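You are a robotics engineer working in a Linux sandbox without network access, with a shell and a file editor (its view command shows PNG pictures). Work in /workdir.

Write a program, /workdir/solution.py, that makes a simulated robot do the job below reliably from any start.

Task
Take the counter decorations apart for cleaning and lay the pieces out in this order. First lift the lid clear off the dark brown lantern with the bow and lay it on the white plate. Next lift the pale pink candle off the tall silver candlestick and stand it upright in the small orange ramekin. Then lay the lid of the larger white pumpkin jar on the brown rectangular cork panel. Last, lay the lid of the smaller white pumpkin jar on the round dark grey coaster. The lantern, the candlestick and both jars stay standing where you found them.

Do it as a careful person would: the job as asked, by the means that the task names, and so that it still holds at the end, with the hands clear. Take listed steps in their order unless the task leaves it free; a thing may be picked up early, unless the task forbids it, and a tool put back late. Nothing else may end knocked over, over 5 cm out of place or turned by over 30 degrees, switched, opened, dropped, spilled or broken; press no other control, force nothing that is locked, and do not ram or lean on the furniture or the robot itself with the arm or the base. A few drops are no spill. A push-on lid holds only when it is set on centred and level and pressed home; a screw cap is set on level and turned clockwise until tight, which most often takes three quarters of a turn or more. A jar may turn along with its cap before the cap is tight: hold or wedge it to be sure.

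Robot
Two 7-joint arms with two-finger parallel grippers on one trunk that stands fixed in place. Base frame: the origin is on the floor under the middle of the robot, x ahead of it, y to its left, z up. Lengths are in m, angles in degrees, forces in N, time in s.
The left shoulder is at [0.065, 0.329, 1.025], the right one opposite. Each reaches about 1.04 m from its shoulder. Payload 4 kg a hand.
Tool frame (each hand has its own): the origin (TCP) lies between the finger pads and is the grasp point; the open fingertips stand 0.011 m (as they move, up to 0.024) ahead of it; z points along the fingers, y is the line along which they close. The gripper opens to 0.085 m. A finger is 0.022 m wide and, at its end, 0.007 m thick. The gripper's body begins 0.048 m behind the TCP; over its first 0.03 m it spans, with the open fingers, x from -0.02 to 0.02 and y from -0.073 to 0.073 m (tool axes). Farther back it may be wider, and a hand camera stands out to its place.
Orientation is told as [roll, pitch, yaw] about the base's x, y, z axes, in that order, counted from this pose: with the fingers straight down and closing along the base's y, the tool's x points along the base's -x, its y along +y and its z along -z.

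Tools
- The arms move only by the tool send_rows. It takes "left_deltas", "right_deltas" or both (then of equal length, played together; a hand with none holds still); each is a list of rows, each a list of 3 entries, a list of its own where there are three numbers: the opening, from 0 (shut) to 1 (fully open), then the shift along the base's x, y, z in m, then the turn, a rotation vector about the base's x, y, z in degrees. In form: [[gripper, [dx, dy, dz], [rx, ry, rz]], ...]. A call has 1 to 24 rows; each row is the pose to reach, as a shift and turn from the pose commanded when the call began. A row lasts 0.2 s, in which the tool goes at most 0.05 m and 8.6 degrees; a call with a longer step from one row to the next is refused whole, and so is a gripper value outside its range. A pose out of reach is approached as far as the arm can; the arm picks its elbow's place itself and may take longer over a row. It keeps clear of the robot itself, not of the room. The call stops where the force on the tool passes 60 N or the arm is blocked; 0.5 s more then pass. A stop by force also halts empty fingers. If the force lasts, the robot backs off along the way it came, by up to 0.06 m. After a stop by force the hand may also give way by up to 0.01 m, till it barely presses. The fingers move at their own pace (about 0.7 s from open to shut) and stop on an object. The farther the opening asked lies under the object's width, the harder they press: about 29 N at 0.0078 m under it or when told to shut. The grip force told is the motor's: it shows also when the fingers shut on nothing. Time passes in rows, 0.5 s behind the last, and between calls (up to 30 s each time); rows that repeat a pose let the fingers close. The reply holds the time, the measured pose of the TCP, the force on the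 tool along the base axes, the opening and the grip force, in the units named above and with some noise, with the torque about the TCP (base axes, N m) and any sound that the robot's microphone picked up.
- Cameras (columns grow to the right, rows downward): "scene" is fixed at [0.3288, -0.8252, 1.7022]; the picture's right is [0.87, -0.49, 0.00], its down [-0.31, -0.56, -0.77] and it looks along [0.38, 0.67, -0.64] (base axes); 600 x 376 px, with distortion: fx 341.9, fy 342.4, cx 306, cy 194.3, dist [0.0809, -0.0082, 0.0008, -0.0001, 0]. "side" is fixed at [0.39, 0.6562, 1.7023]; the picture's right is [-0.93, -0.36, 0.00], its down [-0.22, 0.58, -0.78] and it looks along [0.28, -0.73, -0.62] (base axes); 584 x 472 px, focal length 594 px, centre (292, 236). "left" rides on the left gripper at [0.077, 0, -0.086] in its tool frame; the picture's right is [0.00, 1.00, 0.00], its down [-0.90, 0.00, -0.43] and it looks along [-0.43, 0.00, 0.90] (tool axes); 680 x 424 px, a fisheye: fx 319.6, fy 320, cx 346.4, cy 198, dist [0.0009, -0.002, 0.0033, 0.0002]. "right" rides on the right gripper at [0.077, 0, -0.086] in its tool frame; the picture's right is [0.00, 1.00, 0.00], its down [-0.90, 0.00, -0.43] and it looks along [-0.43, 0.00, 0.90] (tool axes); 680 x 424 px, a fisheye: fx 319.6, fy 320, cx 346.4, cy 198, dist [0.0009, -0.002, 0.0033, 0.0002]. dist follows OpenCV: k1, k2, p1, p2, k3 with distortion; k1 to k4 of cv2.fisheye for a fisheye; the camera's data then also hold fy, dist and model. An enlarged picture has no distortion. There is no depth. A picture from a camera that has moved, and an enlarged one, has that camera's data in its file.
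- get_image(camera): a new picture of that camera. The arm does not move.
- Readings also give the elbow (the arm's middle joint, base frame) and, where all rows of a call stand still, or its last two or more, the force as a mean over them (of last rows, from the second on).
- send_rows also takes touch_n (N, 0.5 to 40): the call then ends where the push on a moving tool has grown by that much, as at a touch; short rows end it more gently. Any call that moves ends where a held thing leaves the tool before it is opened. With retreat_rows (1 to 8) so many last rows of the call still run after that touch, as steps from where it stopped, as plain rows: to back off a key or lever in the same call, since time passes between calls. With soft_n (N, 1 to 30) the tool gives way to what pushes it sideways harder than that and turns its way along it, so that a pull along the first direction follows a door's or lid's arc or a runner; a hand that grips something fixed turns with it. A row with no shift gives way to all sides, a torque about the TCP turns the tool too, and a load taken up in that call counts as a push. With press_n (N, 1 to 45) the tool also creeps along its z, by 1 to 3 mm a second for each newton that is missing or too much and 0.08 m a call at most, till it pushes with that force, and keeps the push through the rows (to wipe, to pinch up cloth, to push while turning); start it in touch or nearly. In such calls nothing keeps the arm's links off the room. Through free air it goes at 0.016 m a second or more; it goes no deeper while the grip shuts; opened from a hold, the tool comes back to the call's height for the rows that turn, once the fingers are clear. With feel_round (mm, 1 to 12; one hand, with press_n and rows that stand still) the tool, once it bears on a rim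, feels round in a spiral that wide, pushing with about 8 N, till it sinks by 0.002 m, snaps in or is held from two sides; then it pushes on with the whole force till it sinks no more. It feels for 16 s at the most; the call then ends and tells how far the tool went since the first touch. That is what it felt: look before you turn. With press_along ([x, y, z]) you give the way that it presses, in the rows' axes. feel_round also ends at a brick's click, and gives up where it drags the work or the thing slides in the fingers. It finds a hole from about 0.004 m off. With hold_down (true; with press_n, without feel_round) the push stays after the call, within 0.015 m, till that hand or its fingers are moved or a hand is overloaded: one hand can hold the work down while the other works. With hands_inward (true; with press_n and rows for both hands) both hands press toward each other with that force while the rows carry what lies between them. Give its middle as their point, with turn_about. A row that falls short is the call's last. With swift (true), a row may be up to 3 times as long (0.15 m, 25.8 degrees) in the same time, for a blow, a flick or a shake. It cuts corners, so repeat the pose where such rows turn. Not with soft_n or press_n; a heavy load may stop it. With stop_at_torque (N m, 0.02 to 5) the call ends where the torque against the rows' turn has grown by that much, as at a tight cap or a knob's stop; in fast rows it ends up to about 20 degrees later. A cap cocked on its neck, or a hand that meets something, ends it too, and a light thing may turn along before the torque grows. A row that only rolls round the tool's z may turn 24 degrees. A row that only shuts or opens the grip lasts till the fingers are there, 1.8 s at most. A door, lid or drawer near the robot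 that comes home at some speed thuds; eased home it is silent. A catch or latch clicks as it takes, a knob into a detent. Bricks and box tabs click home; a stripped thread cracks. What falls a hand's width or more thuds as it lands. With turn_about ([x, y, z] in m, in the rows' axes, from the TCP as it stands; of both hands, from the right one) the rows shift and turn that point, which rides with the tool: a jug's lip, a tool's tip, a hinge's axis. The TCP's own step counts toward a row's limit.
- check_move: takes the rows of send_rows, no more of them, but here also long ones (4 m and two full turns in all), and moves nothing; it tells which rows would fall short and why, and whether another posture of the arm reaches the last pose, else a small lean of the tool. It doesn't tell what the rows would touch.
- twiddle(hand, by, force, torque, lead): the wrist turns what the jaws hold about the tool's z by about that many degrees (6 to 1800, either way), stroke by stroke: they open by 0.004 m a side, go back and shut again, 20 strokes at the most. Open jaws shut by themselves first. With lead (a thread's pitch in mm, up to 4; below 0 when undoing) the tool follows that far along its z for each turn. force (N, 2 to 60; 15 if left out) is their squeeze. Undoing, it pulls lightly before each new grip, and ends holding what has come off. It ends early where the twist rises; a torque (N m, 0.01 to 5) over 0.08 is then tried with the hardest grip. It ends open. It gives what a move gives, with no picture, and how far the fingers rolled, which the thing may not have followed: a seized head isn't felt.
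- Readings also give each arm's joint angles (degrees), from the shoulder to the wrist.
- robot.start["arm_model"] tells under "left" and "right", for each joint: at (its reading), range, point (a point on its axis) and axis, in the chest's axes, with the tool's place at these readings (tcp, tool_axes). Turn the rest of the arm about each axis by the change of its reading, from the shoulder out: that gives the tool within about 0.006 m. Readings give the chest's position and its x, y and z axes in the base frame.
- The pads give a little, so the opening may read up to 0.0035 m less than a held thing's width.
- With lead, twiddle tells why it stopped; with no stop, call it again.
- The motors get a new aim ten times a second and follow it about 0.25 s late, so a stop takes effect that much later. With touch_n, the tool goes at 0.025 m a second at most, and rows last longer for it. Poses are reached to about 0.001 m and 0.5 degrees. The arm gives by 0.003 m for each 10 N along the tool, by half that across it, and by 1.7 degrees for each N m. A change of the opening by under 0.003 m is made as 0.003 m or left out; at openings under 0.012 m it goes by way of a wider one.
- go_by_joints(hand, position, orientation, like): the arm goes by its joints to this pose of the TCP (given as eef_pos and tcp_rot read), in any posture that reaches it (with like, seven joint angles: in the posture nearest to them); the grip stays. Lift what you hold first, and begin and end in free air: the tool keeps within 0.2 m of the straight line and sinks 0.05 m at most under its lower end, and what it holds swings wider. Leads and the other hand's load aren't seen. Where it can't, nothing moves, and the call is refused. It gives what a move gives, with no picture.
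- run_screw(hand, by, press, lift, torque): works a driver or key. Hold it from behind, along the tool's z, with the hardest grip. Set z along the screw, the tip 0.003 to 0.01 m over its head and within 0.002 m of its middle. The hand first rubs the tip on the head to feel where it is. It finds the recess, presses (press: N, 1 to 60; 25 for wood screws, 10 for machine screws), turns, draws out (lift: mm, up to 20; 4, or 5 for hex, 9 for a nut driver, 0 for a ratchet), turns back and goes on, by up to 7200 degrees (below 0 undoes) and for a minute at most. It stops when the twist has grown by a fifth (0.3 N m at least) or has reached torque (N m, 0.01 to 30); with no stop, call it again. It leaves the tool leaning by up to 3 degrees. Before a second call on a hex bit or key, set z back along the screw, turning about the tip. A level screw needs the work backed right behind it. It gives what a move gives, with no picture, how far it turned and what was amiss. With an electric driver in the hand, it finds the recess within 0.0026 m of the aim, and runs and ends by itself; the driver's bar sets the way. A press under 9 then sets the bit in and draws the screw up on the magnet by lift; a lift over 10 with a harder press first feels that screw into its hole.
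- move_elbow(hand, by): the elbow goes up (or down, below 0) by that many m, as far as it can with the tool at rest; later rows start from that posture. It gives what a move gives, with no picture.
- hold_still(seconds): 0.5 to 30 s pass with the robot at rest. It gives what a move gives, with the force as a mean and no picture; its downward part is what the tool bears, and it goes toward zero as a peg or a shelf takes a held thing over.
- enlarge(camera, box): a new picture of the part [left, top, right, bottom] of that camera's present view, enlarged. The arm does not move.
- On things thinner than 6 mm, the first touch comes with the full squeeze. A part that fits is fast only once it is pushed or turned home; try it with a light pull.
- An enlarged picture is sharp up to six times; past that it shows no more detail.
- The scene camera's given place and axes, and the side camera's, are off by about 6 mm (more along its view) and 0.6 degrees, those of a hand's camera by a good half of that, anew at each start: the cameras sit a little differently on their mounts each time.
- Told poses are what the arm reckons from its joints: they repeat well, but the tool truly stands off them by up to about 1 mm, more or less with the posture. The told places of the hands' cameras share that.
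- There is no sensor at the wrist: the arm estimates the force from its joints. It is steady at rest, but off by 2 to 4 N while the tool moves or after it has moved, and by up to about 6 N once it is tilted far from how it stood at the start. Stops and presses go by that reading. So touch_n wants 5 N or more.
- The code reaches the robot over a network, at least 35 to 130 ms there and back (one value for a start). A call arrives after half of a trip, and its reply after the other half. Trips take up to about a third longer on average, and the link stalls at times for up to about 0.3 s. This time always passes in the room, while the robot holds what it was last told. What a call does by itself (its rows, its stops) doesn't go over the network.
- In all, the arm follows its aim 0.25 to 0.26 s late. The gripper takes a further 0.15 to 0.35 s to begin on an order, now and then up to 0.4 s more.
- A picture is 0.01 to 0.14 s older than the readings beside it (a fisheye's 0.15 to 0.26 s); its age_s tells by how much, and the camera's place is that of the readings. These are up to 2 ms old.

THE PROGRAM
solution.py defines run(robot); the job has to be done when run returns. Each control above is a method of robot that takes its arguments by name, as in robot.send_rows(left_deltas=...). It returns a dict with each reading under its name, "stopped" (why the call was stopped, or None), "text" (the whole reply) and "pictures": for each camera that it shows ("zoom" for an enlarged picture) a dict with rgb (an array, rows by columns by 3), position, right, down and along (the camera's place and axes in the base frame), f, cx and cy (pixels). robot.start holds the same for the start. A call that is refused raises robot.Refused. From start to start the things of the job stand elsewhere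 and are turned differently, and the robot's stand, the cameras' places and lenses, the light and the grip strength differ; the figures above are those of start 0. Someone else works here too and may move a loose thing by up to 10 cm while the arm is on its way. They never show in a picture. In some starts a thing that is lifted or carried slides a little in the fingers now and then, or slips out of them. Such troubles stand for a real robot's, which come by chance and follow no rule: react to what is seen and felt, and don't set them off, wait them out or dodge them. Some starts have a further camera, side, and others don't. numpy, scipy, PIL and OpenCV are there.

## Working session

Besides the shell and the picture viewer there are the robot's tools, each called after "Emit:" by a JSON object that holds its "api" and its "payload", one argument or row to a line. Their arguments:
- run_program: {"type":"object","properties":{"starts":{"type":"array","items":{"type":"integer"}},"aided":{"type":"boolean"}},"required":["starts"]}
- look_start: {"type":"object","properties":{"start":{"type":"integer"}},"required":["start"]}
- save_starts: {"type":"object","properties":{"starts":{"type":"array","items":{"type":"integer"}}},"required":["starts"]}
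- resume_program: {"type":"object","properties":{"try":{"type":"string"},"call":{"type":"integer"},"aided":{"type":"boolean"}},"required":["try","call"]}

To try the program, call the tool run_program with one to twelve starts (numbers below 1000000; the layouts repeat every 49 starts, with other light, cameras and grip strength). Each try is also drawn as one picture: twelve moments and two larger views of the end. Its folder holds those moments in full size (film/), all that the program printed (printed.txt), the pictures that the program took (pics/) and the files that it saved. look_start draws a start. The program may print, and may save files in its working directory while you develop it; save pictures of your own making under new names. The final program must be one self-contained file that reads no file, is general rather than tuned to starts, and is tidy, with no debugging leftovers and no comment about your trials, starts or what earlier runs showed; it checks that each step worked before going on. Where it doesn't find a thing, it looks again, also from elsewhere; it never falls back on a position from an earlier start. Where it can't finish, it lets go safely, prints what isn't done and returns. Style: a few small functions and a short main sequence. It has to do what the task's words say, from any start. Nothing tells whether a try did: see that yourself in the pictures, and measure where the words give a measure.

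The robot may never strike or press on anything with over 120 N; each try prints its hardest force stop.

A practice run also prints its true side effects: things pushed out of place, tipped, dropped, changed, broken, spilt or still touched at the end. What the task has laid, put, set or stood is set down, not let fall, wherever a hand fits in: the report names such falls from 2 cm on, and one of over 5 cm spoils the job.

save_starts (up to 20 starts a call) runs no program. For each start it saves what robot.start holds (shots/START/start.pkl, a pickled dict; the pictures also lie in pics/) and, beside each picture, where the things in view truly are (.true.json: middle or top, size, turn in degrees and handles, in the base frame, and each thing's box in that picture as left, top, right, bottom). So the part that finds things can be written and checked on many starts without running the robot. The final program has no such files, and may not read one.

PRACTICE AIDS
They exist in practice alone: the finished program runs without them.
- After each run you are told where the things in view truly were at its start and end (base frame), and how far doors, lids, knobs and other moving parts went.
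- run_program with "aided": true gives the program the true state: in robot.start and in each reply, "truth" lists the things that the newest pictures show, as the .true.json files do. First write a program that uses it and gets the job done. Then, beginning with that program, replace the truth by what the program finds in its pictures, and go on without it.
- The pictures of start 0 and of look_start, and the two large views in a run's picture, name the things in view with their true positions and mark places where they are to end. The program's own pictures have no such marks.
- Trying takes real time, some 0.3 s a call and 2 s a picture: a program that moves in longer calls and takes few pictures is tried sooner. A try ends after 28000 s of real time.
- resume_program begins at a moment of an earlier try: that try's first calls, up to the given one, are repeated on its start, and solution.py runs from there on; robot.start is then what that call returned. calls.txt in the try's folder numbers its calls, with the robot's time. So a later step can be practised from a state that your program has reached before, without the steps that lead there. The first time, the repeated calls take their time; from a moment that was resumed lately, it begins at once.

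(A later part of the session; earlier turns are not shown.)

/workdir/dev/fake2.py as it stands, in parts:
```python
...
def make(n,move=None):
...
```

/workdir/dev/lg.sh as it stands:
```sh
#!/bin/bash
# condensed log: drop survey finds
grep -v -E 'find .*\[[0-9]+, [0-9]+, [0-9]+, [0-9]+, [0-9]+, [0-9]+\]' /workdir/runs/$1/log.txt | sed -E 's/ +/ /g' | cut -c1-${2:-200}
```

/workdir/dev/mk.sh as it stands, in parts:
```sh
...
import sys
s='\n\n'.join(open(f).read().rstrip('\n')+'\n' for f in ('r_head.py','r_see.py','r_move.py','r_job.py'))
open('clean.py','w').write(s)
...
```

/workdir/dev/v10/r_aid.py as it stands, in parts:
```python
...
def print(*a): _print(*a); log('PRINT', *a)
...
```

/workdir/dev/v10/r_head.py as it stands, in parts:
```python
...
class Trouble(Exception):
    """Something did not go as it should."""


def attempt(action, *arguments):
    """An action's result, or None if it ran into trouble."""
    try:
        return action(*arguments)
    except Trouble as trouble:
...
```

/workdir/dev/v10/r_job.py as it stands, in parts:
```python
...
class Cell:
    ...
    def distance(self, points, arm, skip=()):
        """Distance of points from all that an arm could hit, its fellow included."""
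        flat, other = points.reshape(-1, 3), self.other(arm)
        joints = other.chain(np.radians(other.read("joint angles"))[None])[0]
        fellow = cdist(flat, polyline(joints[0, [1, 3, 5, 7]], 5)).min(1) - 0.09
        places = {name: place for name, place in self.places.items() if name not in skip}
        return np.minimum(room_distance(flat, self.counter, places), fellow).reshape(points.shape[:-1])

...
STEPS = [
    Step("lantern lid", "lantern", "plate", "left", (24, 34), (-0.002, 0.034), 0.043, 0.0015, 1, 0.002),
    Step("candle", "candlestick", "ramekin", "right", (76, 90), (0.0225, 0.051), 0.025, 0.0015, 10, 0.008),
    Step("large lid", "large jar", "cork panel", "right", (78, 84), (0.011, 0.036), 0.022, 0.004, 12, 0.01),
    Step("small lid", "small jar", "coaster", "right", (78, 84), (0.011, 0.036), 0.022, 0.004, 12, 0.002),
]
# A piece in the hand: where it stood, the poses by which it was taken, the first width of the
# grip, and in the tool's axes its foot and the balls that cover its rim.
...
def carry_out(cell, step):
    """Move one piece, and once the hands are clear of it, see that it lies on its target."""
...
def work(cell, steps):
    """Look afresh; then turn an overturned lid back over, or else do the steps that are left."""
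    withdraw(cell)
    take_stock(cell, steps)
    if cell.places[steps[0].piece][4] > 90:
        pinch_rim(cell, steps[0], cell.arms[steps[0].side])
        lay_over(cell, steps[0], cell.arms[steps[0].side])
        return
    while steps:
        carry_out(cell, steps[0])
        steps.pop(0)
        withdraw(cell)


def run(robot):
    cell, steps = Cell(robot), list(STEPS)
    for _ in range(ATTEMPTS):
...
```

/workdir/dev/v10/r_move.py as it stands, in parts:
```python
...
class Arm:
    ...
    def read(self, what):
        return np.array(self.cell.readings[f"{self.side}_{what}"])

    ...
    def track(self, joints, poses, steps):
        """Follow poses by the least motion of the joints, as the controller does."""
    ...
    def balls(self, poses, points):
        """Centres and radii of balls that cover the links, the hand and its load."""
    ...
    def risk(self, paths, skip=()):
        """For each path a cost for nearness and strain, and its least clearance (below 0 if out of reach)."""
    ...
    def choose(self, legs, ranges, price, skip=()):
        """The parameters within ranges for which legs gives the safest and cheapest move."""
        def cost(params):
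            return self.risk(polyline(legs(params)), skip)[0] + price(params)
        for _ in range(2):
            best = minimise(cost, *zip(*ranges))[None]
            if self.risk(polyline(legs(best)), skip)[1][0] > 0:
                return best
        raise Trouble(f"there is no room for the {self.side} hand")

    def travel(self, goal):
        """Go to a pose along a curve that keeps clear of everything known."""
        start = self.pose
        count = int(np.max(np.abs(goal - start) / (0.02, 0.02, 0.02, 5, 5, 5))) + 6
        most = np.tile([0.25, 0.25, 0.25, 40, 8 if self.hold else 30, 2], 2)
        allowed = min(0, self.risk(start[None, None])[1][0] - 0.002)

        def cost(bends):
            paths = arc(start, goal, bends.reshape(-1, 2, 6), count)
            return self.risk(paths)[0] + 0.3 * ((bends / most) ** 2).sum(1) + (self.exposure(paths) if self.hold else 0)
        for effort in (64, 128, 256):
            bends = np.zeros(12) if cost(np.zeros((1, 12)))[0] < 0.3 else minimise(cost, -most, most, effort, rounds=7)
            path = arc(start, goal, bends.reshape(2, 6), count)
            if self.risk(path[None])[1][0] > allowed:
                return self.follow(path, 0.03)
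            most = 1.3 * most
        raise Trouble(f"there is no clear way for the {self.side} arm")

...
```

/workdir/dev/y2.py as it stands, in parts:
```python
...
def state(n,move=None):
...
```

```bash
cd /workdir/dev; cat > y3.py <<'P'
from y2 import *
n=int(sys.argv[1]); side=sys.argv[2]
g,cell,step=state(n); arm=cell.arms[side]; arm.opening=.025
R=g['shifted'](cell.places['ramekin'],.004*g['UP'])
print(np.degrees(arm.limits).round(0).tolist())
def detail(h,t,d=(0,0,0)):
    P=np.array([[h,t]],float)
    corner=R[:3]+d+step.corner[0]*g['ahead'](P[:,0])+step.corner[1]*g['UP']
    grip=g['bringing'](g['PAD_CORNER'],corner,*P.T)
    path=g['polyline'](np.stack([g['shifted'](grip,0.066*g['UP']),grip],1))
    j=np.radians(arm.read('joint angles'))[None]
    for poses in g['arc'](arm.pose,path[:,:1],np.zeros((2,6)),6).transpose(1,0,2)[1:]: j=arm.track(j,poses,2)[0]
    out=[]
    for poses in path.transpose(1,0,2):
        j,pts,miss=arm.track(j,poses,3); c,r=arm.balls(poses,pts); gaps=(cell.distance(c,arm,['ramekin','candle'])-r)[0]
        out.append((gaps.min(),gaps.argmin(),c[0,gaps.argmin()],miss[0]))
    k=min(out,key=lambda o:o[0]); print(h,t,'gap %.0f ball %d'%(k[0]*1e3,k[1]),k[2].round(3),'miss %.0f'%(max(o[3] for o in out)*1e3),np.degrees(j[0]).round(0),'elbow',pts[0,3].round(2))
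for t in(66,71,76,81,86):
    for h in eval(sys.argv[3]): detail(h,t)
P
python3 y3.py 46 left "(-60,-55,-50,-45,60,65,70,75,80)"
```

```text
[[-175.0, 175.0], [-126.0, 126.0], [-175.0, 175.0], [2.0, 145.0], [-175.0, 175.0], [-117.0, 117.0], [-175.0, 175.0]]
-60 66 gap -18 ball 25 [0.845 0.407 1.071] miss 0 [142. -89.  72.  43.  46.  66.  63.] elbow [0.4  0.58 1.04]
-55 66 gap -16 ball 25 [0.838 0.407 1.071] miss 0 [138. -89.  75.  53.  48.  58.  55.] elbow [0.38 0.6  1.04]
-50 66 gap -12 ball 25 [0.831 0.407 1.071] miss 0 [135. -88.  77.  60.  51.  49.  47.] elbow [0.37 0.62 1.04]
-45 66 gap -7 ball 25 [0.824 0.406 1.071] miss 0 [133. -86.  81.  67.  55.  41.  39.] elbow [0.35 0.63 1.06]
60 66 gap -15 ball 6 [0.565 0.155 1.156] miss 0 [  17.   66.  -13.   40.   80.   80. -102.] elbow [0.43 0.22 1.2 ]
65 66 gap -16 ball 6 [0.582 0.143 1.136] miss 0 [ 18.  72. -14.  27.  80.  87. -97.] elbow [0.44 0.21 1.16]
70 66 gap 2 ball 6 [0.596 0.123 1.084] miss 87 [ 21.  84. -14.   2.  80.  94. -83.] elbow [0.45 0.18 1.07]
75 66 gap -12 ball 8 [0.689 0.066 1.009] miss 193 [ 23.  91. -12.   2.  80.  98. -75.] elbow [0.45 0.17 1.02]
80 66 gap -64 ball 8 [0.677 0.047 0.955] miss 284 [ 24.  97. -11.   2.  83. 103. -66.] elbow [0.44 0.17 0.97]
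-60 71 gap -36 ball 6 [0.543 0.583 1.049] miss 0 [141. -93.  68.  45.  47.  65.  64.] elbow [0.39 0.59 1.01]
-55 71 gap -36 ball 6 [0.524 0.586 1.047] miss 0 [137. -93.  70.  55.  50.  56.  57.] elbow [0.37 0.61 1.01]
-50 71 gap -23 ball 6 [0.507 0.586 1.048] miss 0 [134. -93.  73.  63.  54.  47.  49.] elbow [0.36 0.62 1.01]
-45 71 gap -20 ball 7 [0.54  0.566 1.065] miss 0 [132. -92.  77.  70.  58.  39.  40.] elbow [0.35 0.64 1.02]
60 71 gap -11 ball 6 [0.564 0.15  1.137] miss 0 [  17.   68.  -16.   42.   88.   82. -107.] elbow [0.43 0.22 1.19]
65 71 gap -9 ball 6 [0.581 0.137 1.118] miss 0 [  18.   73.  -17.   29.   88.   88. -101.] elbow [0.44 0.21 1.15]
70 71 gap 9 ball 6 [0.595 0.116 1.072] miss 63 [ 22.  85. -16.   2.  88.  93. -86.] elbow [0.45 0.18 1.06]
75 71 gap -33 ball 8 [0.683 0.054 0.988] miss 181 [ 24.  93. -14.   2.  87.  97. -77.] elbow [0.45 0.17 1.01]
80 71 gap -58 ball 8 [0.67  0.029 0.963] miss 271 [ 25.  99. -14.   2.  89. 100. -69.] elbow [0.44 0.16 0.96]
-60 76 gap -58 ball 6 [0.538 0.588 1.02 ] miss 0 [140. -97.  63.  46.  47.  64.  67.] elbow [0.39 0.59 0.98]
-55 76 gap -54 ball 7 [0.569 0.583 1.031] miss 0 [137. -98.  65.  56.  51.  55.  59.] elbow [0.37 0.61 0.97]
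-50 76 gap -55 ball 7 [0.55  0.577 1.03 ] miss 0 [134. -98.  68.  64.  56.  47.  51.] elbow [0.36 0.62 0.97]
-45 76 gap -53 ball 7 [0.534 0.57  1.032] miss 0 [131. -98.  72.  71.  61.  38.  42.] elbow [0.34 0.64 0.97]
60 76 gap -10 ball 12 [0.753 0.177 1.096] miss 0 [  17.   70.  -19.   43.   96.   85. -110.] elbow [0.44 0.22 1.17]
65 76 gap -5 ball 6 [0.58  0.132 1.098] miss 0 [  18.   75.  -20.   30.   95.   90. -104.] elbow [0.45 0.21 1.13]
70 76 gap 14 ball 6 [0.594 0.111 1.056] miss 39 [ 22.  87. -19.   2.  95.  93. -89.] elbow [0.45 0.18 1.05]
75 76 gap -56 ball 8 [0.677 0.044 0.965] miss 171 [ 25.  95. -17.   2.  94.  96. -79.] elbow [0.44 0.16 0.99]
80 76 gap -75 ball 8 [0.66  0.033 0.89 ] miss 262 [ 26. 101. -16.   2.  95.  98. -71.] elbow [0.43 0.15 0.95]
-60 81 gap -80 ball 7 [0.586 0.589 1.005] miss 0 [ 140. -101.   59.   47.   48.   63.   69.] elbow [0.38 0.59 0.95]
-55 81 gap -80 ball 7 [0.565 0.585 1.001] miss 0 [ 137. -103.   60.   57.   52.   55.   62.] elbow [0.37 0.6  0.94]
-50 81 gap -67 ball 7 [0.547 0.579 1.013] miss 0 [ 134. -104.   62.   65.   58.   46.   54.] elbow [0.35 0.62 0.93]
-45 81 gap -51 ball 8 [0.577 0.556 1.031] miss 0 [ 132. -104.   66.   72.   65.   38.   45.] elbow [0.34 0.63 0.93]
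60 81 gap -9 ball 12 [0.751 0.173 1.079] miss 0 [  16.   72.  -22.   44.  103.   89. -113.] elbow [0.45 0.22 1.15]
65 81 gap -1 ball 6 [0.581 0.128 1.076] miss 0 [  18.   77.  -22.   31.  102.   92. -107.] elbow [0.45 0.21 1.12]
70 81 gap 13 ball 8 [0.688 0.062 1.034] miss 14 [ 23.  89. -21.   3. 102.  94. -92.] elbow [0.45 0.17 1.04]
75 81 gap -62 ball 8 [0.671 0.035 0.953] miss 164 [ 25.  97. -18.   2. 100.  95. -81.] elbow [0.44 0.16 0.98]
80 81 gap -100 ball 8 [0.65  0.026 0.865] miss 257 [ 27. 103. -18.   2. 101.  97. -73.] elbow [0.43 0.15 0.93]
-60 86 gap -86 ball 8 [0.634 0.591 0.99 ] miss 0 [ 141. -105.   54.   47.   48.   64.   72.] elbow [0.38 0.58 0.92]
-55 86 gap -80 ball 7 [0.564 0.585 1.   ] miss 0 [ 138. -107.   55.   57.   53.   55.   65.] elbow [0.36 0.6  0.9 ]
-50 86 gap -66 ball 7 [0.546 0.579 1.012] miss 0 [ 135. -109.   57.   65.   59.   47.   58.] elbow [0.35 0.61 0.89]
-45 86 gap -52 ball 8 [0.575 0.557 1.026] miss 0 [133. -75. 124.  73. 122. -36. -50.] elbow [0.35 0.62 1.14]
60 86 gap -19 ball 16 [0.685 0.059 1.004] miss 0 [  16.   75.  -24.   44.  110.   92. -116.] elbow [0.45 0.22 1.14]
65 86 gap -17 ball 16 [0.709 0.047 1.004] miss 0 [  18.   80.  -23.   31.  109.   94. -109.] elbow [0.45 0.2  1.1 ]
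70 86 gap -14 ball 8 [0.686 0.058 1.007] miss 1 [ 23.  91. -22.   2. 108.  94. -93.] elbow [0.45 0.17 1.02]
75 86 gap -64 ball 8 [0.668 0.027 0.955] miss 161 [ 26.  99. -20.   2. 107.  94. -83.] elbow [0.44 0.15 0.96]
80 86 gap -126 ball 8 [0.639 0.02  0.839] miss 257 [ 28. 105. -19.   2. 107.  95. -75.] elbow [0.42 0.14 0.92]
```

```bash
cd /workdir/dev; cat > y4.py <<'P'
from y2 import *
def best2(g,cell,arm,place,skip,H,t,opening,back):
    arm.opening=opening
    P=np.array([(h,t) for h in H],float)
    beyond=0.0225 if t>70 else 0.011*np.sin(np.radians(t))-0.006*np.cos(np.radians(t))
    corner=place[:3]+beyond*g['ahead'](P[:,0])+0.051*g['UP']
    grip=g['bringing'](g['PAD_CORNER'],corner,*P.T)
    way=[g['shifted'](grip,0.066*g['UP']),grip]
    c,l=arm.risk(g['polyline'](np.stack(way,1)),skip)
    k=np.argmin(c); return '%4.0f:%3.0f'%(P[k,0],l[k]*1e3)
for n in map(int,sys.argv[1:]):
    g,cell,step=state(n); L=cell.places['lantern']; R=cell.places['ramekin']
    print('%2d L %.2f %.2f R %.2f %.2f'%(n,*L[:2],*(R-L)[:2]))
    for side in('right','left'):
        arm=cell.arms[side]; T=(0,10,20,30,40,50,60,70,76)
        print('  ',side[0],'pick',' '.join(best2(g,cell,arm,cell.places['candle'],['candle'],np.arange(-70,71,5),t,.06,1) for t in T))
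        print('  ',side[0],'put ',' '.join(best2(g,cell,arm,g['shifted'](R,.004*g['UP']),['ramekin','candle'],np.arange(-90,91,2.5),t,.025,0) for t in T))
P
python3 y4.py 46 36 5 12 22 2; grep -n "candle" /workdir/dev/v1/*job*.py /workdir/dev/p_job0.py | head -12
```

```text
46 L 0.67 0.25 R 0.17 0.08
   r pick  -70:-1098   60:-725   60:-702   60:-680   60:-659   20:-640   50:-465   55:-298   50:-281
   r put   -90:-1041   90:-614   90:-532   90:-455   85:-397   85:-338   55:-298   55:-68   52:-32
   l pick    0:-270    5:-184    5:-114   15:-40   20: 56   25: 56  -20: 56  -30: 55  -35: 55
   l put    -8:-227   -2:-140   -8:-32   38:  4   50:-11  -50:-12   65:-14   68:  5   68:  2
36 L 0.62 0.20 R 0.14 0.07
   r pick   50:-665   55:-633   55:-607   60:-577   60:-553   70:-444   50:-282   50: 55   55: 47
   r put    90:-532   90:-438   88:-345   85:-279   72:-196   62:-24   70: -9   78: -2   82:  6
   l pick  -15:-226  -15:-135  -10:-52   10: 56   15: 56   25: 56  -25: 56  -40: 55  -40: 55
   l put   -25:-105   -8: -6  -38: 12  -68:  6  -70:  8  -65:  2  -62: -1   75:-13   78:-12
 5 L 0.67 0.15 R 0.16 0.08
   r pick   40:-657   45:-625   45:-599   50:-569   50:-545   70:-377   50:-269   45: 55   50: 48
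   r put    90:-531   90:-462   82:-395   80:-335   70:-265   45:-128   60:-16   68:  5   70: 12
   l pick  -20:-268  -10:-191  -15:-108    0:-32   10: 56   10: 56  -30: 56  -40: 55  -45: 55
   l put   -22:-228  -18:-143  -10:-40  -10:  3   -8: -3  -50:-13  -48:-11  -10: -6  -10: -3
12 L 0.62 0.20 R 0.15 0.08
   r pick   50:-665   55:-633   55:-607   60:-577   60:-553   70:-444   50:-284   50: 55   55: 47
   r put    90:-574   90:-467   88:-371   88:-304   78:-233   60:-72   70:  1   78:  8   78: 10
   l pick  -15:-232  -15:-139    0:-59   10: 56   15: 56   25: 56  -25: 56  -40: 55  -40: 55
   l put   -15:-127   -5:-17  -25: 21   60: 10  -60: -3  -58: -7  -55: -6  -52:-16   78:-16
22 L 0.62 0.15 R 0.34 -0.15
   r pick   40:-624   45:-586   50:-553   50:-525   55:-491   70:-318   50:-160   50: 55   60: 47
   r put    68:-458   62:-407   48:-352   45:-286   40:-203   20:-100   -2:  5   -5: 10   -5:  9
   l pick  -20:-215  -10:-143  -20:-50    5: 56   10: 56   20: 56  -30: 56  -45: 55  -45: 55
   l put   -68:-459  -55:-412  -48:-352  -45:-286  -45:-212  -22:-100    2:-48   12:-15   12:-12
 2 L 0.67 0.25 R 0.16 -0.03
   r pick  -70:-1098   60:-725   60:-701   60:-679   60:-659   20:-641   50:-466   55:-298   50:-281
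   r put    90:-499   90:-440   80:-378   85:-310   70:-241   38:-44   62:  7   70: 22   70: 18
   l pick    0:-271    5:-189    5:-113   15:-40   20: 56   25: 56  -20: 56  -30: 55  -35: 55
   l put   -25:-217  -20:-132  -10:-22  -48:  2   48:  7   52:  1   58:  0   60:  5   60:  3
/workdir/dev/v1/r_job.py:8:PIECES = ("lantern lid", "candle", "large lid", "small lid")
/workdir/dev/v1/r_job.py:147:    Step("candle", "candlestick", "ramekin", "right", (76, 90), (0.0225, 0.051), 0.025, 10, 0.008),
/workdir/dev/p_job0.py:6:    Step("candle", "candlestick", "ramekin", "right", 0.004, (76, 90), (0.0225, 0.051), 0.06, (0.014, 0.032), 10, 0.008),
```

```bash
cd /workdir/dev; cat > y5.py <<'P'
from fake2 import *
for n in map(int,sys.argv[1:]):
  for seed in range(3):
    g,r=make(n); g['RANDOM']=np.random.default_rng(seed)
    g['STEPS'][1]=g['STEPS'][1]._replace(side='left'); del g['STEPS'][2:]; g['ATTEMPTS']=1
    g['run'](r)
    L=open('flog_%d.txt'%n).read().split('\n'); k=[i for i,l in enumerate(L) if "choose left ['candle']" in l][0]
    print('\n'.join(' '.join(l.split())[:150] for l in L[k:] if 'MOVED' not in l and 'HOLD' not in l))
P
python3 y5.py 46
```

```text
Trouble: there is no room for the left hand.
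Not done: the candle has not been laid out on the ramekin.
34 8 choose left ['candle'] [-3.235 76. ] gap 0.055
34 8 travel left [ 0.586 0.425 1.324 -3.235 76. 0. ] gap 0.056
35 8 confirm candle 10 ok q 1.00 err [0. 0. 0.]
38 9 PRINT Trouble: there is no room for the left hand.
38 10 travel right [ 0.3 -0.33 1.3 0. 60. 0. ] gap 0.173
43 10 stopped touch
43 10 touch True dz 1.3 w 0.0245
45 10 travel left [ 0.3 0.33 1.3 0. 60. 0. ] gap 0.053
47 10 PRINT Not done: the candle has not been laid out on the ramekin.

Trouble: there is no room for the left hand.
Not done: the candle has not been laid out on the ramekin.
34 18 choose left ['candle'] [-3.217 76. ] gap 0.055
34 18 travel left [ 0.586 0.425 1.324 -3.217 76. 0. ] gap 0.056
35 18 confirm candle 10 ok q 1.00 err [0. 0. 0.]
38 19 PRINT Trouble: there is no room for the left hand.
38 19 travel right [ 0.3 -0.33 1.3 0. 60. 0. ] gap 0.173
43 19 stopped touch
43 19 touch True dz 1.3 w 0.0245
45 20 travel left [ 0.3 0.33 1.3 0. 60. 0. ] gap 0.053
47 20 PRINT Not done: the candle has not been laid out on the ramekin.

Trouble: there is no room for the left hand.
Not done: the candle has not been laid out on the ramekin.
34 28 choose left ['candle'] [-3.31 76. ] gap 0.055
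34 28 travel left [ 0.586 0.425 1.324 -3.31 76. 0. ] gap 0.056
35 28 confirm candle 10 ok q 1.00 err [0. 0. 0.]
38 29 PRINT Trouble: there is no room for the left hand.
38 29 travel right [ 0.3 -0.33 1.3 0. 60. 0. ] gap 0.173
43 29 stopped touch
43 29 touch True dz 1.3 w 0.0245
45 29 travel left [ 0.3 0.33 1.3 0. 60. 0. ] gap 0.053
47 29 PRINT Not done: the candle has not been laid out on the ramekin.
```

```bash
cd /workdir/dev; cat > y6.py <<'P'
from y2 import *
n=int(sys.argv[1]); g,cell,step=state(n)
R=g['shifted'](cell.places['ramekin'],.004*g['UP']); rng=np.random.default_rng(0)
for side in ('left','right'):
  arm=cell.arms[side]; arm.opening=.025
  for t in (20,25,30,35,40,50,60,66,71,76,81,86):
    N=6000
    h=rng.uniform(-90,90,N); d=np.c_[rng.uniform(-.008,.008,(N,2)),np.zeros(N)]
    beyond=0.0225 if t>70 else 0.011*np.sin(np.radians(t))
    corner=R[:3]+d+beyond*g['ahead'](h)+0.051*g['UP']
    grip=g['bringing'](g['PAD_CORNER'],corner,h,np.full(N,float(t)))
    j=np.radians(arm.read('joint angles'))+rng.normal(0,.7,(N,7)); j=np.clip(j,*arm.limits.T)
    j=arm.track(j,g['shifted'](grip,.066*g['UP']),25)[0]
    least=np.ones(N); who=np.zeros(N,int)
    for dz in(.066,.033,0):
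        poses=g['shifted'](grip,dz*g['UP']); j,pts,miss=arm.track(j,poses,4); c,r=arm.balls(poses,pts)
        gaps=cell.distance(c,arm,['ramekin','candle'])-r; v=np.where(miss<.002,gaps.min(1),-1)
        who=np.where(v<least,gaps.argmin(1),who); least=np.minimum(least,v)
    s=''
    for lo,hi in((-90,-25),(-25,20),(20,90)):
        k=np.argmax(np.where((h>lo)&(h<hi),least,-2)); s+=' | h %4.0f gap %5.0f ball %2d el %s'%(h[k],least[k]*1e3,who[k],pts[k,3].round(2)) if least[k]>-1 else ' | -'
    print(side,t,s,flush=True)
P
python3 y6.py 46
```

```text
left 20  | - | - | -
left 25  | h  -26 gap    15 ball  8 el [0.41 0.32 1.26] | h  -21 gap    22 ball 25 el [0.41 0.31 1.26] | h   20 gap    13 ball 12 el [0.41 0.28 1.26]
left 30  | h  -26 gap     3 ball 15 el [0.41 0.29 1.25] | h   -7 gap    14 ball 12 el [0.39 0.28 1.28] | h   32 gap    10 ball 12 el [0.41 0.3  1.26]
left 35  | h  -51 gap   -10 ball  8 el [0.41 0.49 1.2 ] | h   -7 gap     2 ball 15 el [0.36 0.35 1.32] | h   39 gap     3 ball 12 el [0.4  0.26 1.26]
left 40  | h  -54 gap    -2 ball 25 el [0.42 0.52 1.12] | h   -6 gap    -2 ball 12 el [0.36 0.47 1.29] | h   43 gap    -8 ball 13 el [0.39 0.24 1.27]
left 50  | h  -51 gap    -2 ball 25 el [0.38 0.58 1.13] | h  -12 gap    -2 ball 16 el [0.33 0.48 1.31] | h   57 gap    -8 ball 13 el [0.4  0.16 1.2 ]
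left 60  | h  -49 gap    -4 ball 25 el [0.43 0.32 1.22] | h   -9 gap    -5 ball 20 el [0.33 0.44 1.33] | h   62 gap     6 ball 12 el [0.41 0.11 1.12]
left 66  | h  -49 gap    -3 ball 25 el [0.45 0.3  1.19] | h  -10 gap    -4 ball 12 el [0.35 0.63 1.1 ] | h   66 gap    12 ball 12 el [0.42 0.12 1.11]
left 71  | h  -51 gap    -4 ball 25 el [0.35 0.63 1.1 ] | h  -10 gap    -4 ball 13 el [0.35 0.42 1.32] | h   67 gap    15 ball 12 el [0.43 0.14 1.11]
left 76  | h  -44 gap   -12 ball 13 el [0.44 0.31 1.2 ] | h  -10 gap    -3 ball 12 el [0.36 0.63 0.99] | h   67 gap    19 ball 12 el [0.43 0.14 1.09]
left 81  | h  -40 gap   -19 ball 16 el [0.44 0.32 1.2 ] | h  -10 gap    -2 ball 12 el [0.35 0.63 0.97] | h   68 gap    17 ball 19 el [0.43 0.14 1.06]
left 86  | h  -39 gap   -21 ball 12 el [0.45 0.31 1.18] | h  -10 gap    -2 ball 12 el [0.4  0.27 1.26] | h   69 gap    -7 ball  8 el [0.44 0.16 1.06]
right 20  | - | - | -
right 25  | - | - | -
right 30  | - | - | -
right 35  | - | - | -
right 40  | - | - | -
right 50  | - | - | -
right 60  | - | - | -
right 66  | - | - | -
right 71  | - | - | h   44 gap   -53 ball 12 el [ 0.4  -0.1   1.11]
right 76  | - | - | h   55 gap   -25 ball 12 el [ 0.4  -0.09  1.09]
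right 81  | - | h   20 gap   -89 ball 12 el [ 0.35 -0.02  1.07] | h   59 gap   -10 ball 12 el [ 0.44 -0.15  1.01]
right 86  | - | h   19 gap   -81 ball 12 el [ 0.35 -0.03  1.03] | h   60 gap   -19 ball 16 el [ 0.41 -0.1   1.05]
```

```bash
cd /workdir/dev; python3 - <<'P'
s=open('r_head.py').read()
s=s.replace('''    """Something did not go as it should."""

''','''    """Something did not go as it should."""


class NoRoom(Trouble):
    """An arm cannot get to where it is needed."""

''')
open('r_head.py','w').write(s)
s=open('r_move.py').read()
s=s.replace('raise Trouble(f"there is no room','raise NoRoom(f"there is no room').replace('raise Trouble(f"there is no clear way','raise NoRoom(f"there is no clear way')
open('r_move.py','w').write(s)
s=open('r_job.py').read()
s=s.replace('''# A piece in the hand: where it stood''','''# The candle can also be taken from above, to reach over the lantern with it.
FROM_ABOVE = STEPS[1]._replace(side="left", tilts=(32, 46), corner=(0, 0.056))
OTHER_WAY = {STEPS[1]: FROM_ABOVE, FROM_ABOVE: STEPS[1]}
# A piece in the hand: where it stood''')
s=s.replace('''        carry_out(cell, steps[0])
        steps.pop(0)
''','''        try:
            carry_out(cell, steps[0])
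        except NoRoom:
            steps[0] = OTHER_WAY.get(steps[0], steps[0])
            raise
        steps.pop(0)
''')
open('r_job.py','w').write(s)
P
./mk.sh r_aid.py; cat > y5.py <<'P'
from fake2 import *
n=int(sys.argv[1])
for opt in eval(sys.argv[2]):
  for seed in range(2):
    g,r=make(n); g['RANDOM']=np.random.default_rng(seed)
    g['STEPS'][1]=g['FROM_ABOVE']._replace(**opt); del g['STEPS'][2:]; g['ATTEMPTS']=1
    print('==',opt); g['run'](r)
    L=open('flog_%d.txt'%n).read().split('\n'); k=[i for i,l in enumerate(L) if "choose left ['candle']" in l][0]
    print('\n'.join(' '.join(l.split())[:150] for l in L[k:] if 'MOVED' not in l and 'HOLD' not in l and '0.3 ' not in l and 'touch' not in l))
P
python3 y5.py 46 "[{},dict(corner=(0,.051))]"
```

```text
== {}
Trouble: there is no room for the left hand.
Not done: the candle has not been laid out on the ramekin.
34 9 choose left ['candle'] [-1.4 46. ] gap 0.061
34 9 travel left [ 0.596 0.422 1.377 -1.4 46. 0. ] gap 0.069
35 9 confirm candle 10 ok q 1.00 err [0. 0. 0.]
38 10 PRINT Trouble: there is no room for the left hand.
47 10 PRINT Not done: the candle has not been laid out on the ramekin.

== {}
34 18 choose left ['candle'] [-1.436 46. ] gap 0.061
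34 19 travel left [ 0.596 0.422 1.377 -1.436 46. 0. ] gap 0.069
35 19 confirm candle 10 ok q 1.00 err [0. 0. 0.]
38 19 choose left ['ramekin'] [ -6.671 -10. 0.006 0.004] gap 0.001
38 21 travel left [ 0.85 0.329 1.065 -6.671 36. 0. ] minx 0.66 maxz 1.34 gap 0.021
38 21 carry 20/35 16/34 13/32 11/31 10/29 9/27 7/24 6/21 4/16 2/10
39 21 choose right () [74.618 28.514 0.313] gap 0.029
39 23 travel right [ 0.783 0.122 0.999 74.618 75.486 0. ] gap 0.029
41 23 watch ramekin [11] share 2.00 err [0. 0. 0.]
52 27 choose left () [-54.604 46.462 0.354] gap 0.031
52 29 travel left [ 0.716 0.499 1.091 -54.604 57.538 0. ] gap 0.031
53 29 confirm candle 12 ok q 1.00 err [-8.6 1. -0.5]

== {'corner': (0, 0.051)}
Trouble: there is no room for the left hand.
Not done: the candle has not been laid out on the ramekin.
34 39 choose left ['candle'] [-1.377 46. ] gap 0.056
34 40 travel left [ 0.596 0.422 1.372 -1.377 46. 0. ] gap 0.066
35 40 confirm candle 10 ok q 1.00 err [0. 0. 0.]
38 41 PRINT Trouble: there is no room for the left hand.
47 41 PRINT Not done: the candle has not been laid out on the ramekin.

== {'corner': (0, 0.051)}
Trouble: there is no room for the left hand.
Not done: the candle has not been laid out on the ramekin.
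34 49 choose left ['candle'] [-1.436 46. ] gap 0.056
34 50 travel left [ 0.596 0.422 1.372 -1.436 46. 0. ] gap 0.066
35 50 confirm candle 10 ok q 1.00 err [0. 0. 0.]
38 51 PRINT Trouble: there is no room for the left hand.
47 51 PRINT Not done: the candle has not been laid out on the ramekin.
```

```bash
cd /workdir/dev; sed -i 's/for seed in range(2)/for seed in range(1)/' y5.py; (python3 y5.py 46 "[dict(tilts=(t,t),corner=(0,h)) for t in (34,36,38,40) for h in (.051,.056)]" | grep -v -E "confirm|Not done|watch|PRINT|carry")
```

```text
== {'tilts': (34, 34), 'corner': (0, 0.051)}
34 9 choose left ['candle'] [ 5.42 34. ] gap 0.056
34 10 travel left [ 0.666 0.42 1.361 5.42 34. 0. ] gap 0.030
38 11 choose left ['ramekin'] [-10.486 -6.706 0.001 -0.001] gap 0.010
38 13 travel left [ 0.845 0.324 1.061 -10.486 27.294 0. ] minx 0.67 maxz 1.34 gap 0.026
39 13 choose right () [70.77 25. 0.404] gap 0.034
39 15 travel right [ 0.741 0.046 1.024 70.77 79. 0. ] gap 0.034
50 19 choose left () [-54.875 46.035 0.35 ] gap 0.031
50 21 travel left [ 0.718 0.499 1.086 -54.875 57.965 0. ] gap 0.031

== {'tilts': (34, 34), 'corner': (0, 0.056)}
Trouble: there is no room for the left hand.Traceback (most recent call last):
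  File "/workdir/dev/y5.py", line 8, in <module>
    L=open('flog_%d.txt'%n).read().split('\n'); k=[i for i,l in enumerate(L) if "choose left ['candle']" in l][0]
                                                  ~~~~~~~~~~~~~~~~~~~~~~~~~~~~~~~~~~~~~~~~~~~~~~~~~~~~~~~~~~~~^^^
IndexError: list index out of range
```

```bash
cd /workdir/dev; sed -i "s/ if \"choose left \['candle'\]\" in l\]\[0\]/ if \"choose left ['candle']\" in l or 'PRINT' in l][0]/" y5.py; (python3 y5.py 46 "[dict(tilts=(t,t),corner=(0,h)) for t in (36,38,40) for h in (.051,.056)]" | grep -v -E "confirm|Not done|watch|PRINT|carry|right|\(\)")
```

```text
== {'tilts': (36, 36), 'corner': (0, 0.051)}
34 9 choose left ['candle'] [12.169 36. ] gap 0.056
34 10 travel left [ 0.665 0.419 1.361 12.169 36. 0. ] gap 0.031
38 11 choose left ['ramekin'] [-12.146 -8.821 0. -0. ] gap 0.009
38 12 travel left [ 0.846 0.324 1.061 -12.146 27.179 0. ] minx 0.67 maxz 1.34 gap 0.022
50 20 travel left [ 0.724 0.494 1.079 -55.602 57.954 0. ] gap 0.031

== {'tilts': (36, 36), 'corner': (0, 0.056)}
34 30 choose left ['candle'] [12.422 36. ] gap 0.061
34 32 travel left [ 0.665 0.419 1.366 12.422 36. 0. ] gap 0.035
38 33 choose left ['ramekin'] [-11.359 -8.32 0.001 -0. ] gap 0.009
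38 34 travel left [ 0.847 0.324 1.066 -11.359 27.68 0. ] minx 0.67 maxz 1.35 gap 0.015
52 43 travel left [ 0.724 0.491 1.079 -55.067 57.39 0. ] gap 0.028

== {'tilts': (38, 38), 'corner': (0, 0.051)}
34 53 choose left ['candle'] [-2.361 38. ] gap 0.056
34 55 travel left [ 0.665 0.42 1.361 -2.361 38. 0. ] gap 0.031
38 55 choose left ['ramekin'] [-8.281 -9.174 0.003 0.001] gap 0.009
38 57 travel left [ 0.849 0.326 1.061 -8.281 28.826 0. ] minx 0.66 maxz 1.34 gap 0.018
52 65 travel left [ 0.724 0.491 1.079 -55.067 57.39 0. ] gap 0.028

== {'tilts': (38, 38), 'corner': (0, 0.056)}
34 75 choose left ['candle'] [-2.144 38. ] gap 0.061
34 77 travel left [ 0.665 0.42 1.366 -2.144 38. 0. ] gap 0.035
38 78 choose left ['ramekin'] [-10.855 -8.99 0.002 0. ] gap 0.009
38 79 travel left [ 0.848 0.325 1.066 -10.855 29.01 0. ] minx 0.66 maxz 1.35 gap 0.021
52 88 travel left [ 0.724 0.491 1.079 -55.067 57.39 0. ] gap 0.028

== {'tilts': (40, 40), 'corner': (0, 0.051)}
34 98 choose left ['candle'] [-1.805 40. ] gap 0.056
34 98 travel left [ 0.664 0.42 1.361 -1.805 40. 0. ] gap 0.028
38 99 choose left ['ramekin'] [ -8.347 -10. 0.003 0.001] gap 0.009
38 100 travel left [ 0.849 0.326 1.061 -8.347 30. 0. ] minx 0.66 maxz 1.34 gap 0.021
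52 108 travel left [ 0.719 0.496 1.078 -54.831 58.78 0. ] gap 0.029

== {'tilts': (40, 40), 'corner': (0, 0.056)}
34 119 choose left ['candle'] [-2.057 40. ] gap 0.061
34 119 travel left [ 0.664 0.42 1.366 -2.057 40. 0. ] gap 0.032
38 120 choose left ['ramekin'] [-10.598 -10. 0.003 -0. ] gap 0.009
38 121 travel left [ 0.85 0.324 1.066 -10.598 30. 0. ] minx 0.66 maxz 1.35 gap 0.021
52 129 travel left [ 0.718 0.496 1.087 -54.638 57.452 0. ] gap 0.029
```

```bash
cd /workdir/dev; sed -i 's/tilts=(32, 46), corner=(0, 0.056))/tilts=(37, 39), corner=(0, 0.054))/' r_job.py; ./mk.sh r_aid.py; python3 fake2.py 46; grep -E "PRINT|choose (left|right) \[" flog_46.txt
```

```text
Trouble: there is no room for the right hand.
== start 46 45s [0.009, 0.014, 0.017, 0.018, 0.02]
 13    2 choose left ['lantern lid'] [ 0.018 25.016] gap 0.028
 17    3 choose left ['plate'] [0. 0. 0. 0.] gap 0.020
 34    9 choose right ['candle'] [42.718 90.   ] gap 0.023
 39   11 PRINT Trouble: there is no room for the right hand.
 60   12 choose left ['candle'] [ 7.416 39.   ] gap 0.060
 64   13 choose left ['ramekin'] [-11.234 -10.      0.001  -0.   ] gap 0.009
 82   25 choose right ['large lid'] [-3.509 78.   ] gap 0.020
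 86   26 choose right ['cork panel'] [-27.365  -0.971  -0.     -0.   ] gap 0.022
103   34 choose right ['small lid'] [ 1.436 78.   ] gap 0.031
107   37 choose right ['coaster'] [ 1.263 -1.077 -0.    -0.   ] gap 0.014
<string>:567: UserWarning: Gimbal lock detected. Setting third angle to zero since it is not possible to uniquely determine all angles.
```

Emit:
{"api": "run_program", "payload": {
  "starts": [46,95],
  "aided": true
}}

```text
start 46: the program ran to its end; ended at 454 s after 179 calls; force stops 0; side effects: none; picture: runs/063_start46/film.png
truly, at the start (base frame, m): lantern lid middle [0.67, 0.25, 1.154], turned -90.0 degrees; side plate middle [0.65, 0.03, 0.925], turned -90.0 degrees; mauve cone candle middle [0.67, 0.42, 1.265], turned -90.0 degrees; orange ramekin middle [0.839, 0.326, 0.938], turned -99.0 degrees; large pumpkin jar lid middle [0.93, -0.08, 1.131], turned -90.0 degrees; blistered cork panel middle [0.618, -0.177, 0.922], turned -6.0 degrees; small pumpkin jar lid middle [0.9, -0.295, 1.111], turned -90.0 degrees; slate coaster middle [0.729, -0.347, 0.918], turned -15.0 degrees; brown candle lantern middle [0.662, 0.25, 1.057], turned -90.0 degrees; silver candlestick middle [0.67, 0.42, 1.065], turned -90.0 degrees; sewing basket lid middle [0.679, -0.59, 1.094], turned to -0.0 degrees (shut 0.0, open 100.0); wicker sewing basket middle [0.68, -0.59, 0.997], turned -90.0 degrees
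truly, at the end (base frame, m): lantern lid middle [0.65, 0.029, 0.952], turned -89.0 degrees; side plate middle [0.65, 0.03, 0.925], turned -90.0 degrees; mauve cone candle middle [0.839, 0.323, 0.969], turned -106.0 degrees; orange ramekin middle [0.839, 0.326, 0.938], turned -99.0 degrees; large pumpkin jar lid middle [0.621, -0.174, 0.961], turned -111.0 degrees; blistered cork panel middle [0.618, -0.177, 0.922], turned -6.0 degrees; small pumpkin jar lid middle [0.73, -0.341, 0.953], turned -86.0 degrees; slate coaster middle [0.729, -0.346, 0.918], turned -15.0 degrees
truly, parts that move: sewing basket lid turns from 0 (shut) to 100 (open) degrees: -0 at the start, -0 to -0 on the way, -0 at the end; baking cabinet top drawer slides from 0 (shut) to 420 (open) mm: 0 at the start, 0 to 0 on the way, 0 at the end; china cupboard right door turns from 0 (shut) to 100 (open) degrees: 0 at the start, 0 to 0 on the way, 0 at the end
Trouble: there is no room for the right hand.

start 95: the program ran to its end; ended at 506 s after 208 calls; force stops 0; side effects: none; picture: runs/063_start95/film.png
truly, at the start (base frame, m): lantern lid middle [0.67, 0.25, 1.154], turned -90.0 degrees; side plate middle [0.65, 0.03, 0.925], turned -90.0 degrees; mauve cone candle middle [0.67, 0.42, 1.265], turned -90.0 degrees; orange ramekin middle [0.839, 0.326, 0.938], turned -99.0 degrees; large pumpkin jar lid middle [0.93, -0.08, 1.131], turned -90.0 degrees; blistered cork panel middle [0.618, -0.177, 0.922], turned -6.0 degrees; small pumpkin jar lid middle [0.9, -0.295, 1.111], turned -90.0 degrees; slate coaster middle [0.729, -0.347, 0.918], turned -15.0 degrees; brown candle lantern middle [0.662, 0.25, 1.057], turned -90.0 degrees; silver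 candlestick middle [0.67, 0.42, 1.065], turned -90.0 degrees; sewing basket lid middle [0.679, -0.59, 1.094], turned to -0.0 degrees (shut 0.0, open 100.0); wicker sewing basket middle [0.68, -0.59, 0.997], turned -90.0 degrees
truly, at the end (base frame, m): lantern lid middle [0.649, 0.03, 0.952], turned -90.0 degrees; side plate middle [0.65, 0.03, 0.925], turned -90.0 degrees; mauve cone candle middle [0.847, 0.325, 0.969], turned -110.0 degrees; orange ramekin middle [0.839, 0.326, 0.938], turned -99.0 degrees; large pumpkin jar lid middle [0.619, -0.172, 0.961], turned -110.0 degrees; blistered cork panel middle [0.618, -0.177, 0.922], turned -6.0 degrees; small pumpkin jar lid middle [0.729, -0.34, 0.953], turned -104.0 degrees; slate coaster middle [0.729, -0.346, 0.918], turned -15.0 degrees
truly, parts that move: sewing basket lid turns from 0 (shut) to 100 (open) degrees: -0 at the start, -0 to -0 on the way, -0 at the end; baking cabinet top drawer slides from 0 (shut) to 420 (open) mm: 0 at the start, 0 to 0 on the way, 0 at the end; china cupboard right door turns from 0 (shut) to 100 (open) degrees: 0 at the start, 0 to 0 on the way, 0 at the end
Trouble: the lantern lid is not where it was.
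Trouble: there is no room for the right hand.
```

```bash
cd /workdir/dev; ./lg.sh 063_start46 170 | sed -n '/choose right \[.candle/,/choose right \[.large/p' | grep -v " 0.3 "; echo; ./lg.sh 063_start95 170 | sed -n '1,/choose right \[.large/p' | grep -v " 0.3 "
```

```text
 52 46 choose right ['candle'] [42.335 90. ] gap 0.021
 52 47 travel right [ 0.603 0.358 1.297 42.335 90. 0. ] gap 0.048
 56 47 confirm candle 10 ok q 0.32 err [-0.3 -0.6 0. ]
 59 47 HOLD candle [-0.0122 0.0001 0.0013] tilt 0.0 w 0.0257 0.0257 tcp [ 0.6689 0.4192 1.3272 42.1997 90.2739 -0.1225]
 59 48 PRINT Trouble: there is no room for the right hand.
 64 48 stopped stopped in row 17 (right hand): the force on the tool changed by as much as was 
 64 48 touch True dz 0.1 w 0.0257
 92 62 choose left ['candle'] [ 4.603 39. ] gap 0.058
 92 62 travel left [ 0.664 0.419 1.364 4.603 39. 0. ] gap 0.031
 95 62 confirm candle 17 ok q 0.33 err [-3.7 -0.2 0. ]
 98 62 HOLD candle [-0.0101 -0.0002 0.0275] tilt 0.0 w 0.0257 0.0257 tcp [ 0.6607 0.419 1.3438 4.5253 38.8002 0.1559]
 98 63 choose left ['ramekin'] [-12.471 -10. 0.002 -0.001] gap 0.008
 98 65 travel left [ 0.848 0.323 1.063 -12.471 29. 0. ] minx 0.66 maxz 1.34 gap 0.022
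 98 65 carry 20/35 18/35 17/34 16/33 14/31 13/29 11/26 8/23 6/18 3/13 0/7
 99 65 choose right () [71.816 26.478 0.358] gap 0.021
 99 67 travel right [ 0.759 0.085 1.011 71.816 77.522 0. ] gap 0.021
102 67 watch ramekin [18] share 2.77 err [-0.3 -1.1 0. ]
106 67 stopped stopped in row 10 (left hand): the force on the tool changed by as much as was a
106 67 touch True dz 3.5 w 0.0257
107 67 MOVED send_rows candle [ 0.853 0.322 0.919 -107. 10. 0.971] -> [ 0.839 0.323 0.919 -106. 0. 0.969] L [ 0.8487 0.323 1.0003 -12.0439 29.2009 -0.4365] R [ 0.7585 0.0
112 71 choose left () [-55.449 46.438 0.335] gap 0.030
112 73 travel left [ 0.725 0.489 1.077 -55.449 57.562 0. ] gap 0.028
115 73 confirm candle 19 ok q 0.56 err [ 0.5 -0.2 0. ]
120 76 choose right ['large lid'] [-2.857 78. ] gap 0.019

 25 39 choose left ['lantern lid'] [-0.01 29.812] gap 0.037
 25 39 travel left [ 0.693 0.255 1.261 -0.01 29.812 0. ] gap 0.048
 28 39 confirm lantern lid 7 NO q 0.15 err [26.6 6. 0. ]
 28 39 PRINT Trouble: the lantern lid is not where it was.
 55 54 choose left ['lantern lid'] [-0.189 24.835] gap 0.029
 55 55 travel left [ 0.67 0.252 1.261 -0.189 24.835 0. ] gap 0.046
 58 55 confirm lantern lid 14 ok q 0.58 err [ 0.5 -0.1 0. ]
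 61 55 HOLD lantern lid [-0.0149 0.0004 0.036 ] tilt 0.0 w 0.0424 0.0424 tcp [ 0.6896 0.2495 1.2389 -0.1833 24.6001 -0.1818]
 61 55 choose left ['plate'] [0. 0. 0. 0.] gap 0.020
 61 56 travel left [ 0.648 0.031 1.028 0. 24.835 0. ] minx 0.65 maxz 1.24 gap 0.017
 61 56 carry 22/26 15/25 10/23 8/20 7/16 6/13 4/10 2/7 0/5
 62 57 choose right () [71.612 25. 0.317] gap 0.030
 62 58 travel right [ 0.581 -0.175 0.987 71.612 79. 0. ] gap 0.030
 65 58 watch plate [15] share 1.30 err [-0.6 0.9 0. ]
 68 58 stopped stopped in row 12 (left hand): the force on the tool changed by as much as was a
 68 58 touch True dz 2.4 w 0.0424
 74 60 choose left () [ 6.827 55.202 0.28 ] gap 0.110
 74 60 travel left [ 0.505 0.014 1.06 6.827 48.798 0. ] gap 0.110
 77 61 confirm lantern lid 16 ok q 0.72 err [ 1.3 1. -2. ]
 82 62 choose right ['candle'] [43.042 90. ] gap 0.021
 82 62 travel right [ 0.604 0.359 1.297 43.042 90. 0. ] gap 0.051
 86 62 confirm candle 17 ok q 0.36 err [1.6 1.7 0. ]
 89 62 HOLD candle [-0.0115 0.0001 -0.0017] tilt 0.0 w 0.0256 0.0256 tcp [ 0.6712 0.4212 1.3275 43.3 90. 0. ]
 89 63 PRINT Trouble: there is no room for the right hand.
 94 63 stopped stopped in row 19 (right hand): the force on the tool changed by as much as was 
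 94 63 touch True dz -0.9 w 0.0256
122 78 choose left ['candle'] [ 4.475 39. ] gap 0.059
122 78 travel left [ 0.663 0.419 1.364 4.475 39. 0. ] gap 0.031
125 78 confirm candle 24 ok q 0.48 err [-4.9 -7.7 0. ]
127 78 MOVED send_rows candle [ 0.669 0.419 1.215 -90. 0. 1.265] -> [ 0.671 0.411 1.215 -94. 2. 1.266] L [ 0.6579 0.4104 1.2934 4.284 39.2011 -0.3875] R [ 0.3003 -0.329 1
128 78 HOLD candle [-0.0077 -0.0002 0.0304] tilt 3.0 w 0.0244 0.0244 tcp [ 0.658 0.4117 1.3445 4.7627 38.8 0.0779]
128 79 choose left ['ramekin'] [-11.401 -10. 0.003 -0. ] gap 0.008
128 80 travel left [ 0.849 0.325 1.063 -11.401 29. 0. ] minx 0.66 maxz 1.34 gap 0.017
128 80 carry 20/35 17/35 15/34 13/32 11/30 10/27 8/23 7/20 5/16 3/11 0/7
129 81 choose right () [68.772 25. 0.397] gap 0.026
129 82 travel right [ 0.734 0.057 1.021 68.772 79. 0. ] gap 0.026
132 83 watch ramekin [25] share 2.90 err [-0.7 -0.4 0. ]
136 83 stopped stopped in row 11 (left hand): the force on the tool changed by as much as was a
136 83 touch True dz 4.1 w 0.0244
137 83 MOVED send_rows candle [ 0.857 0.321 0.919 -110. 11. 0.971] -> [ 0.847 0.325 0.919 -110. 0. 0.969] L [ 0.8482 0.3227 1.0013 -11.7514 29.1 0.0874] R [ 0.7336 0.0556
142 87 choose left () [-55.11 46.708 0.339] gap 0.028
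142 89 travel left [ 0.723 0.491 1.08 -55.11 57.292 0. ] gap 0.028
145 89 confirm candle 26 ok q 0.53 err [ 0.5 -0. 0. ]
150 92 choose right ['large lid'] [-2.517 78. ] gap 0.018
```

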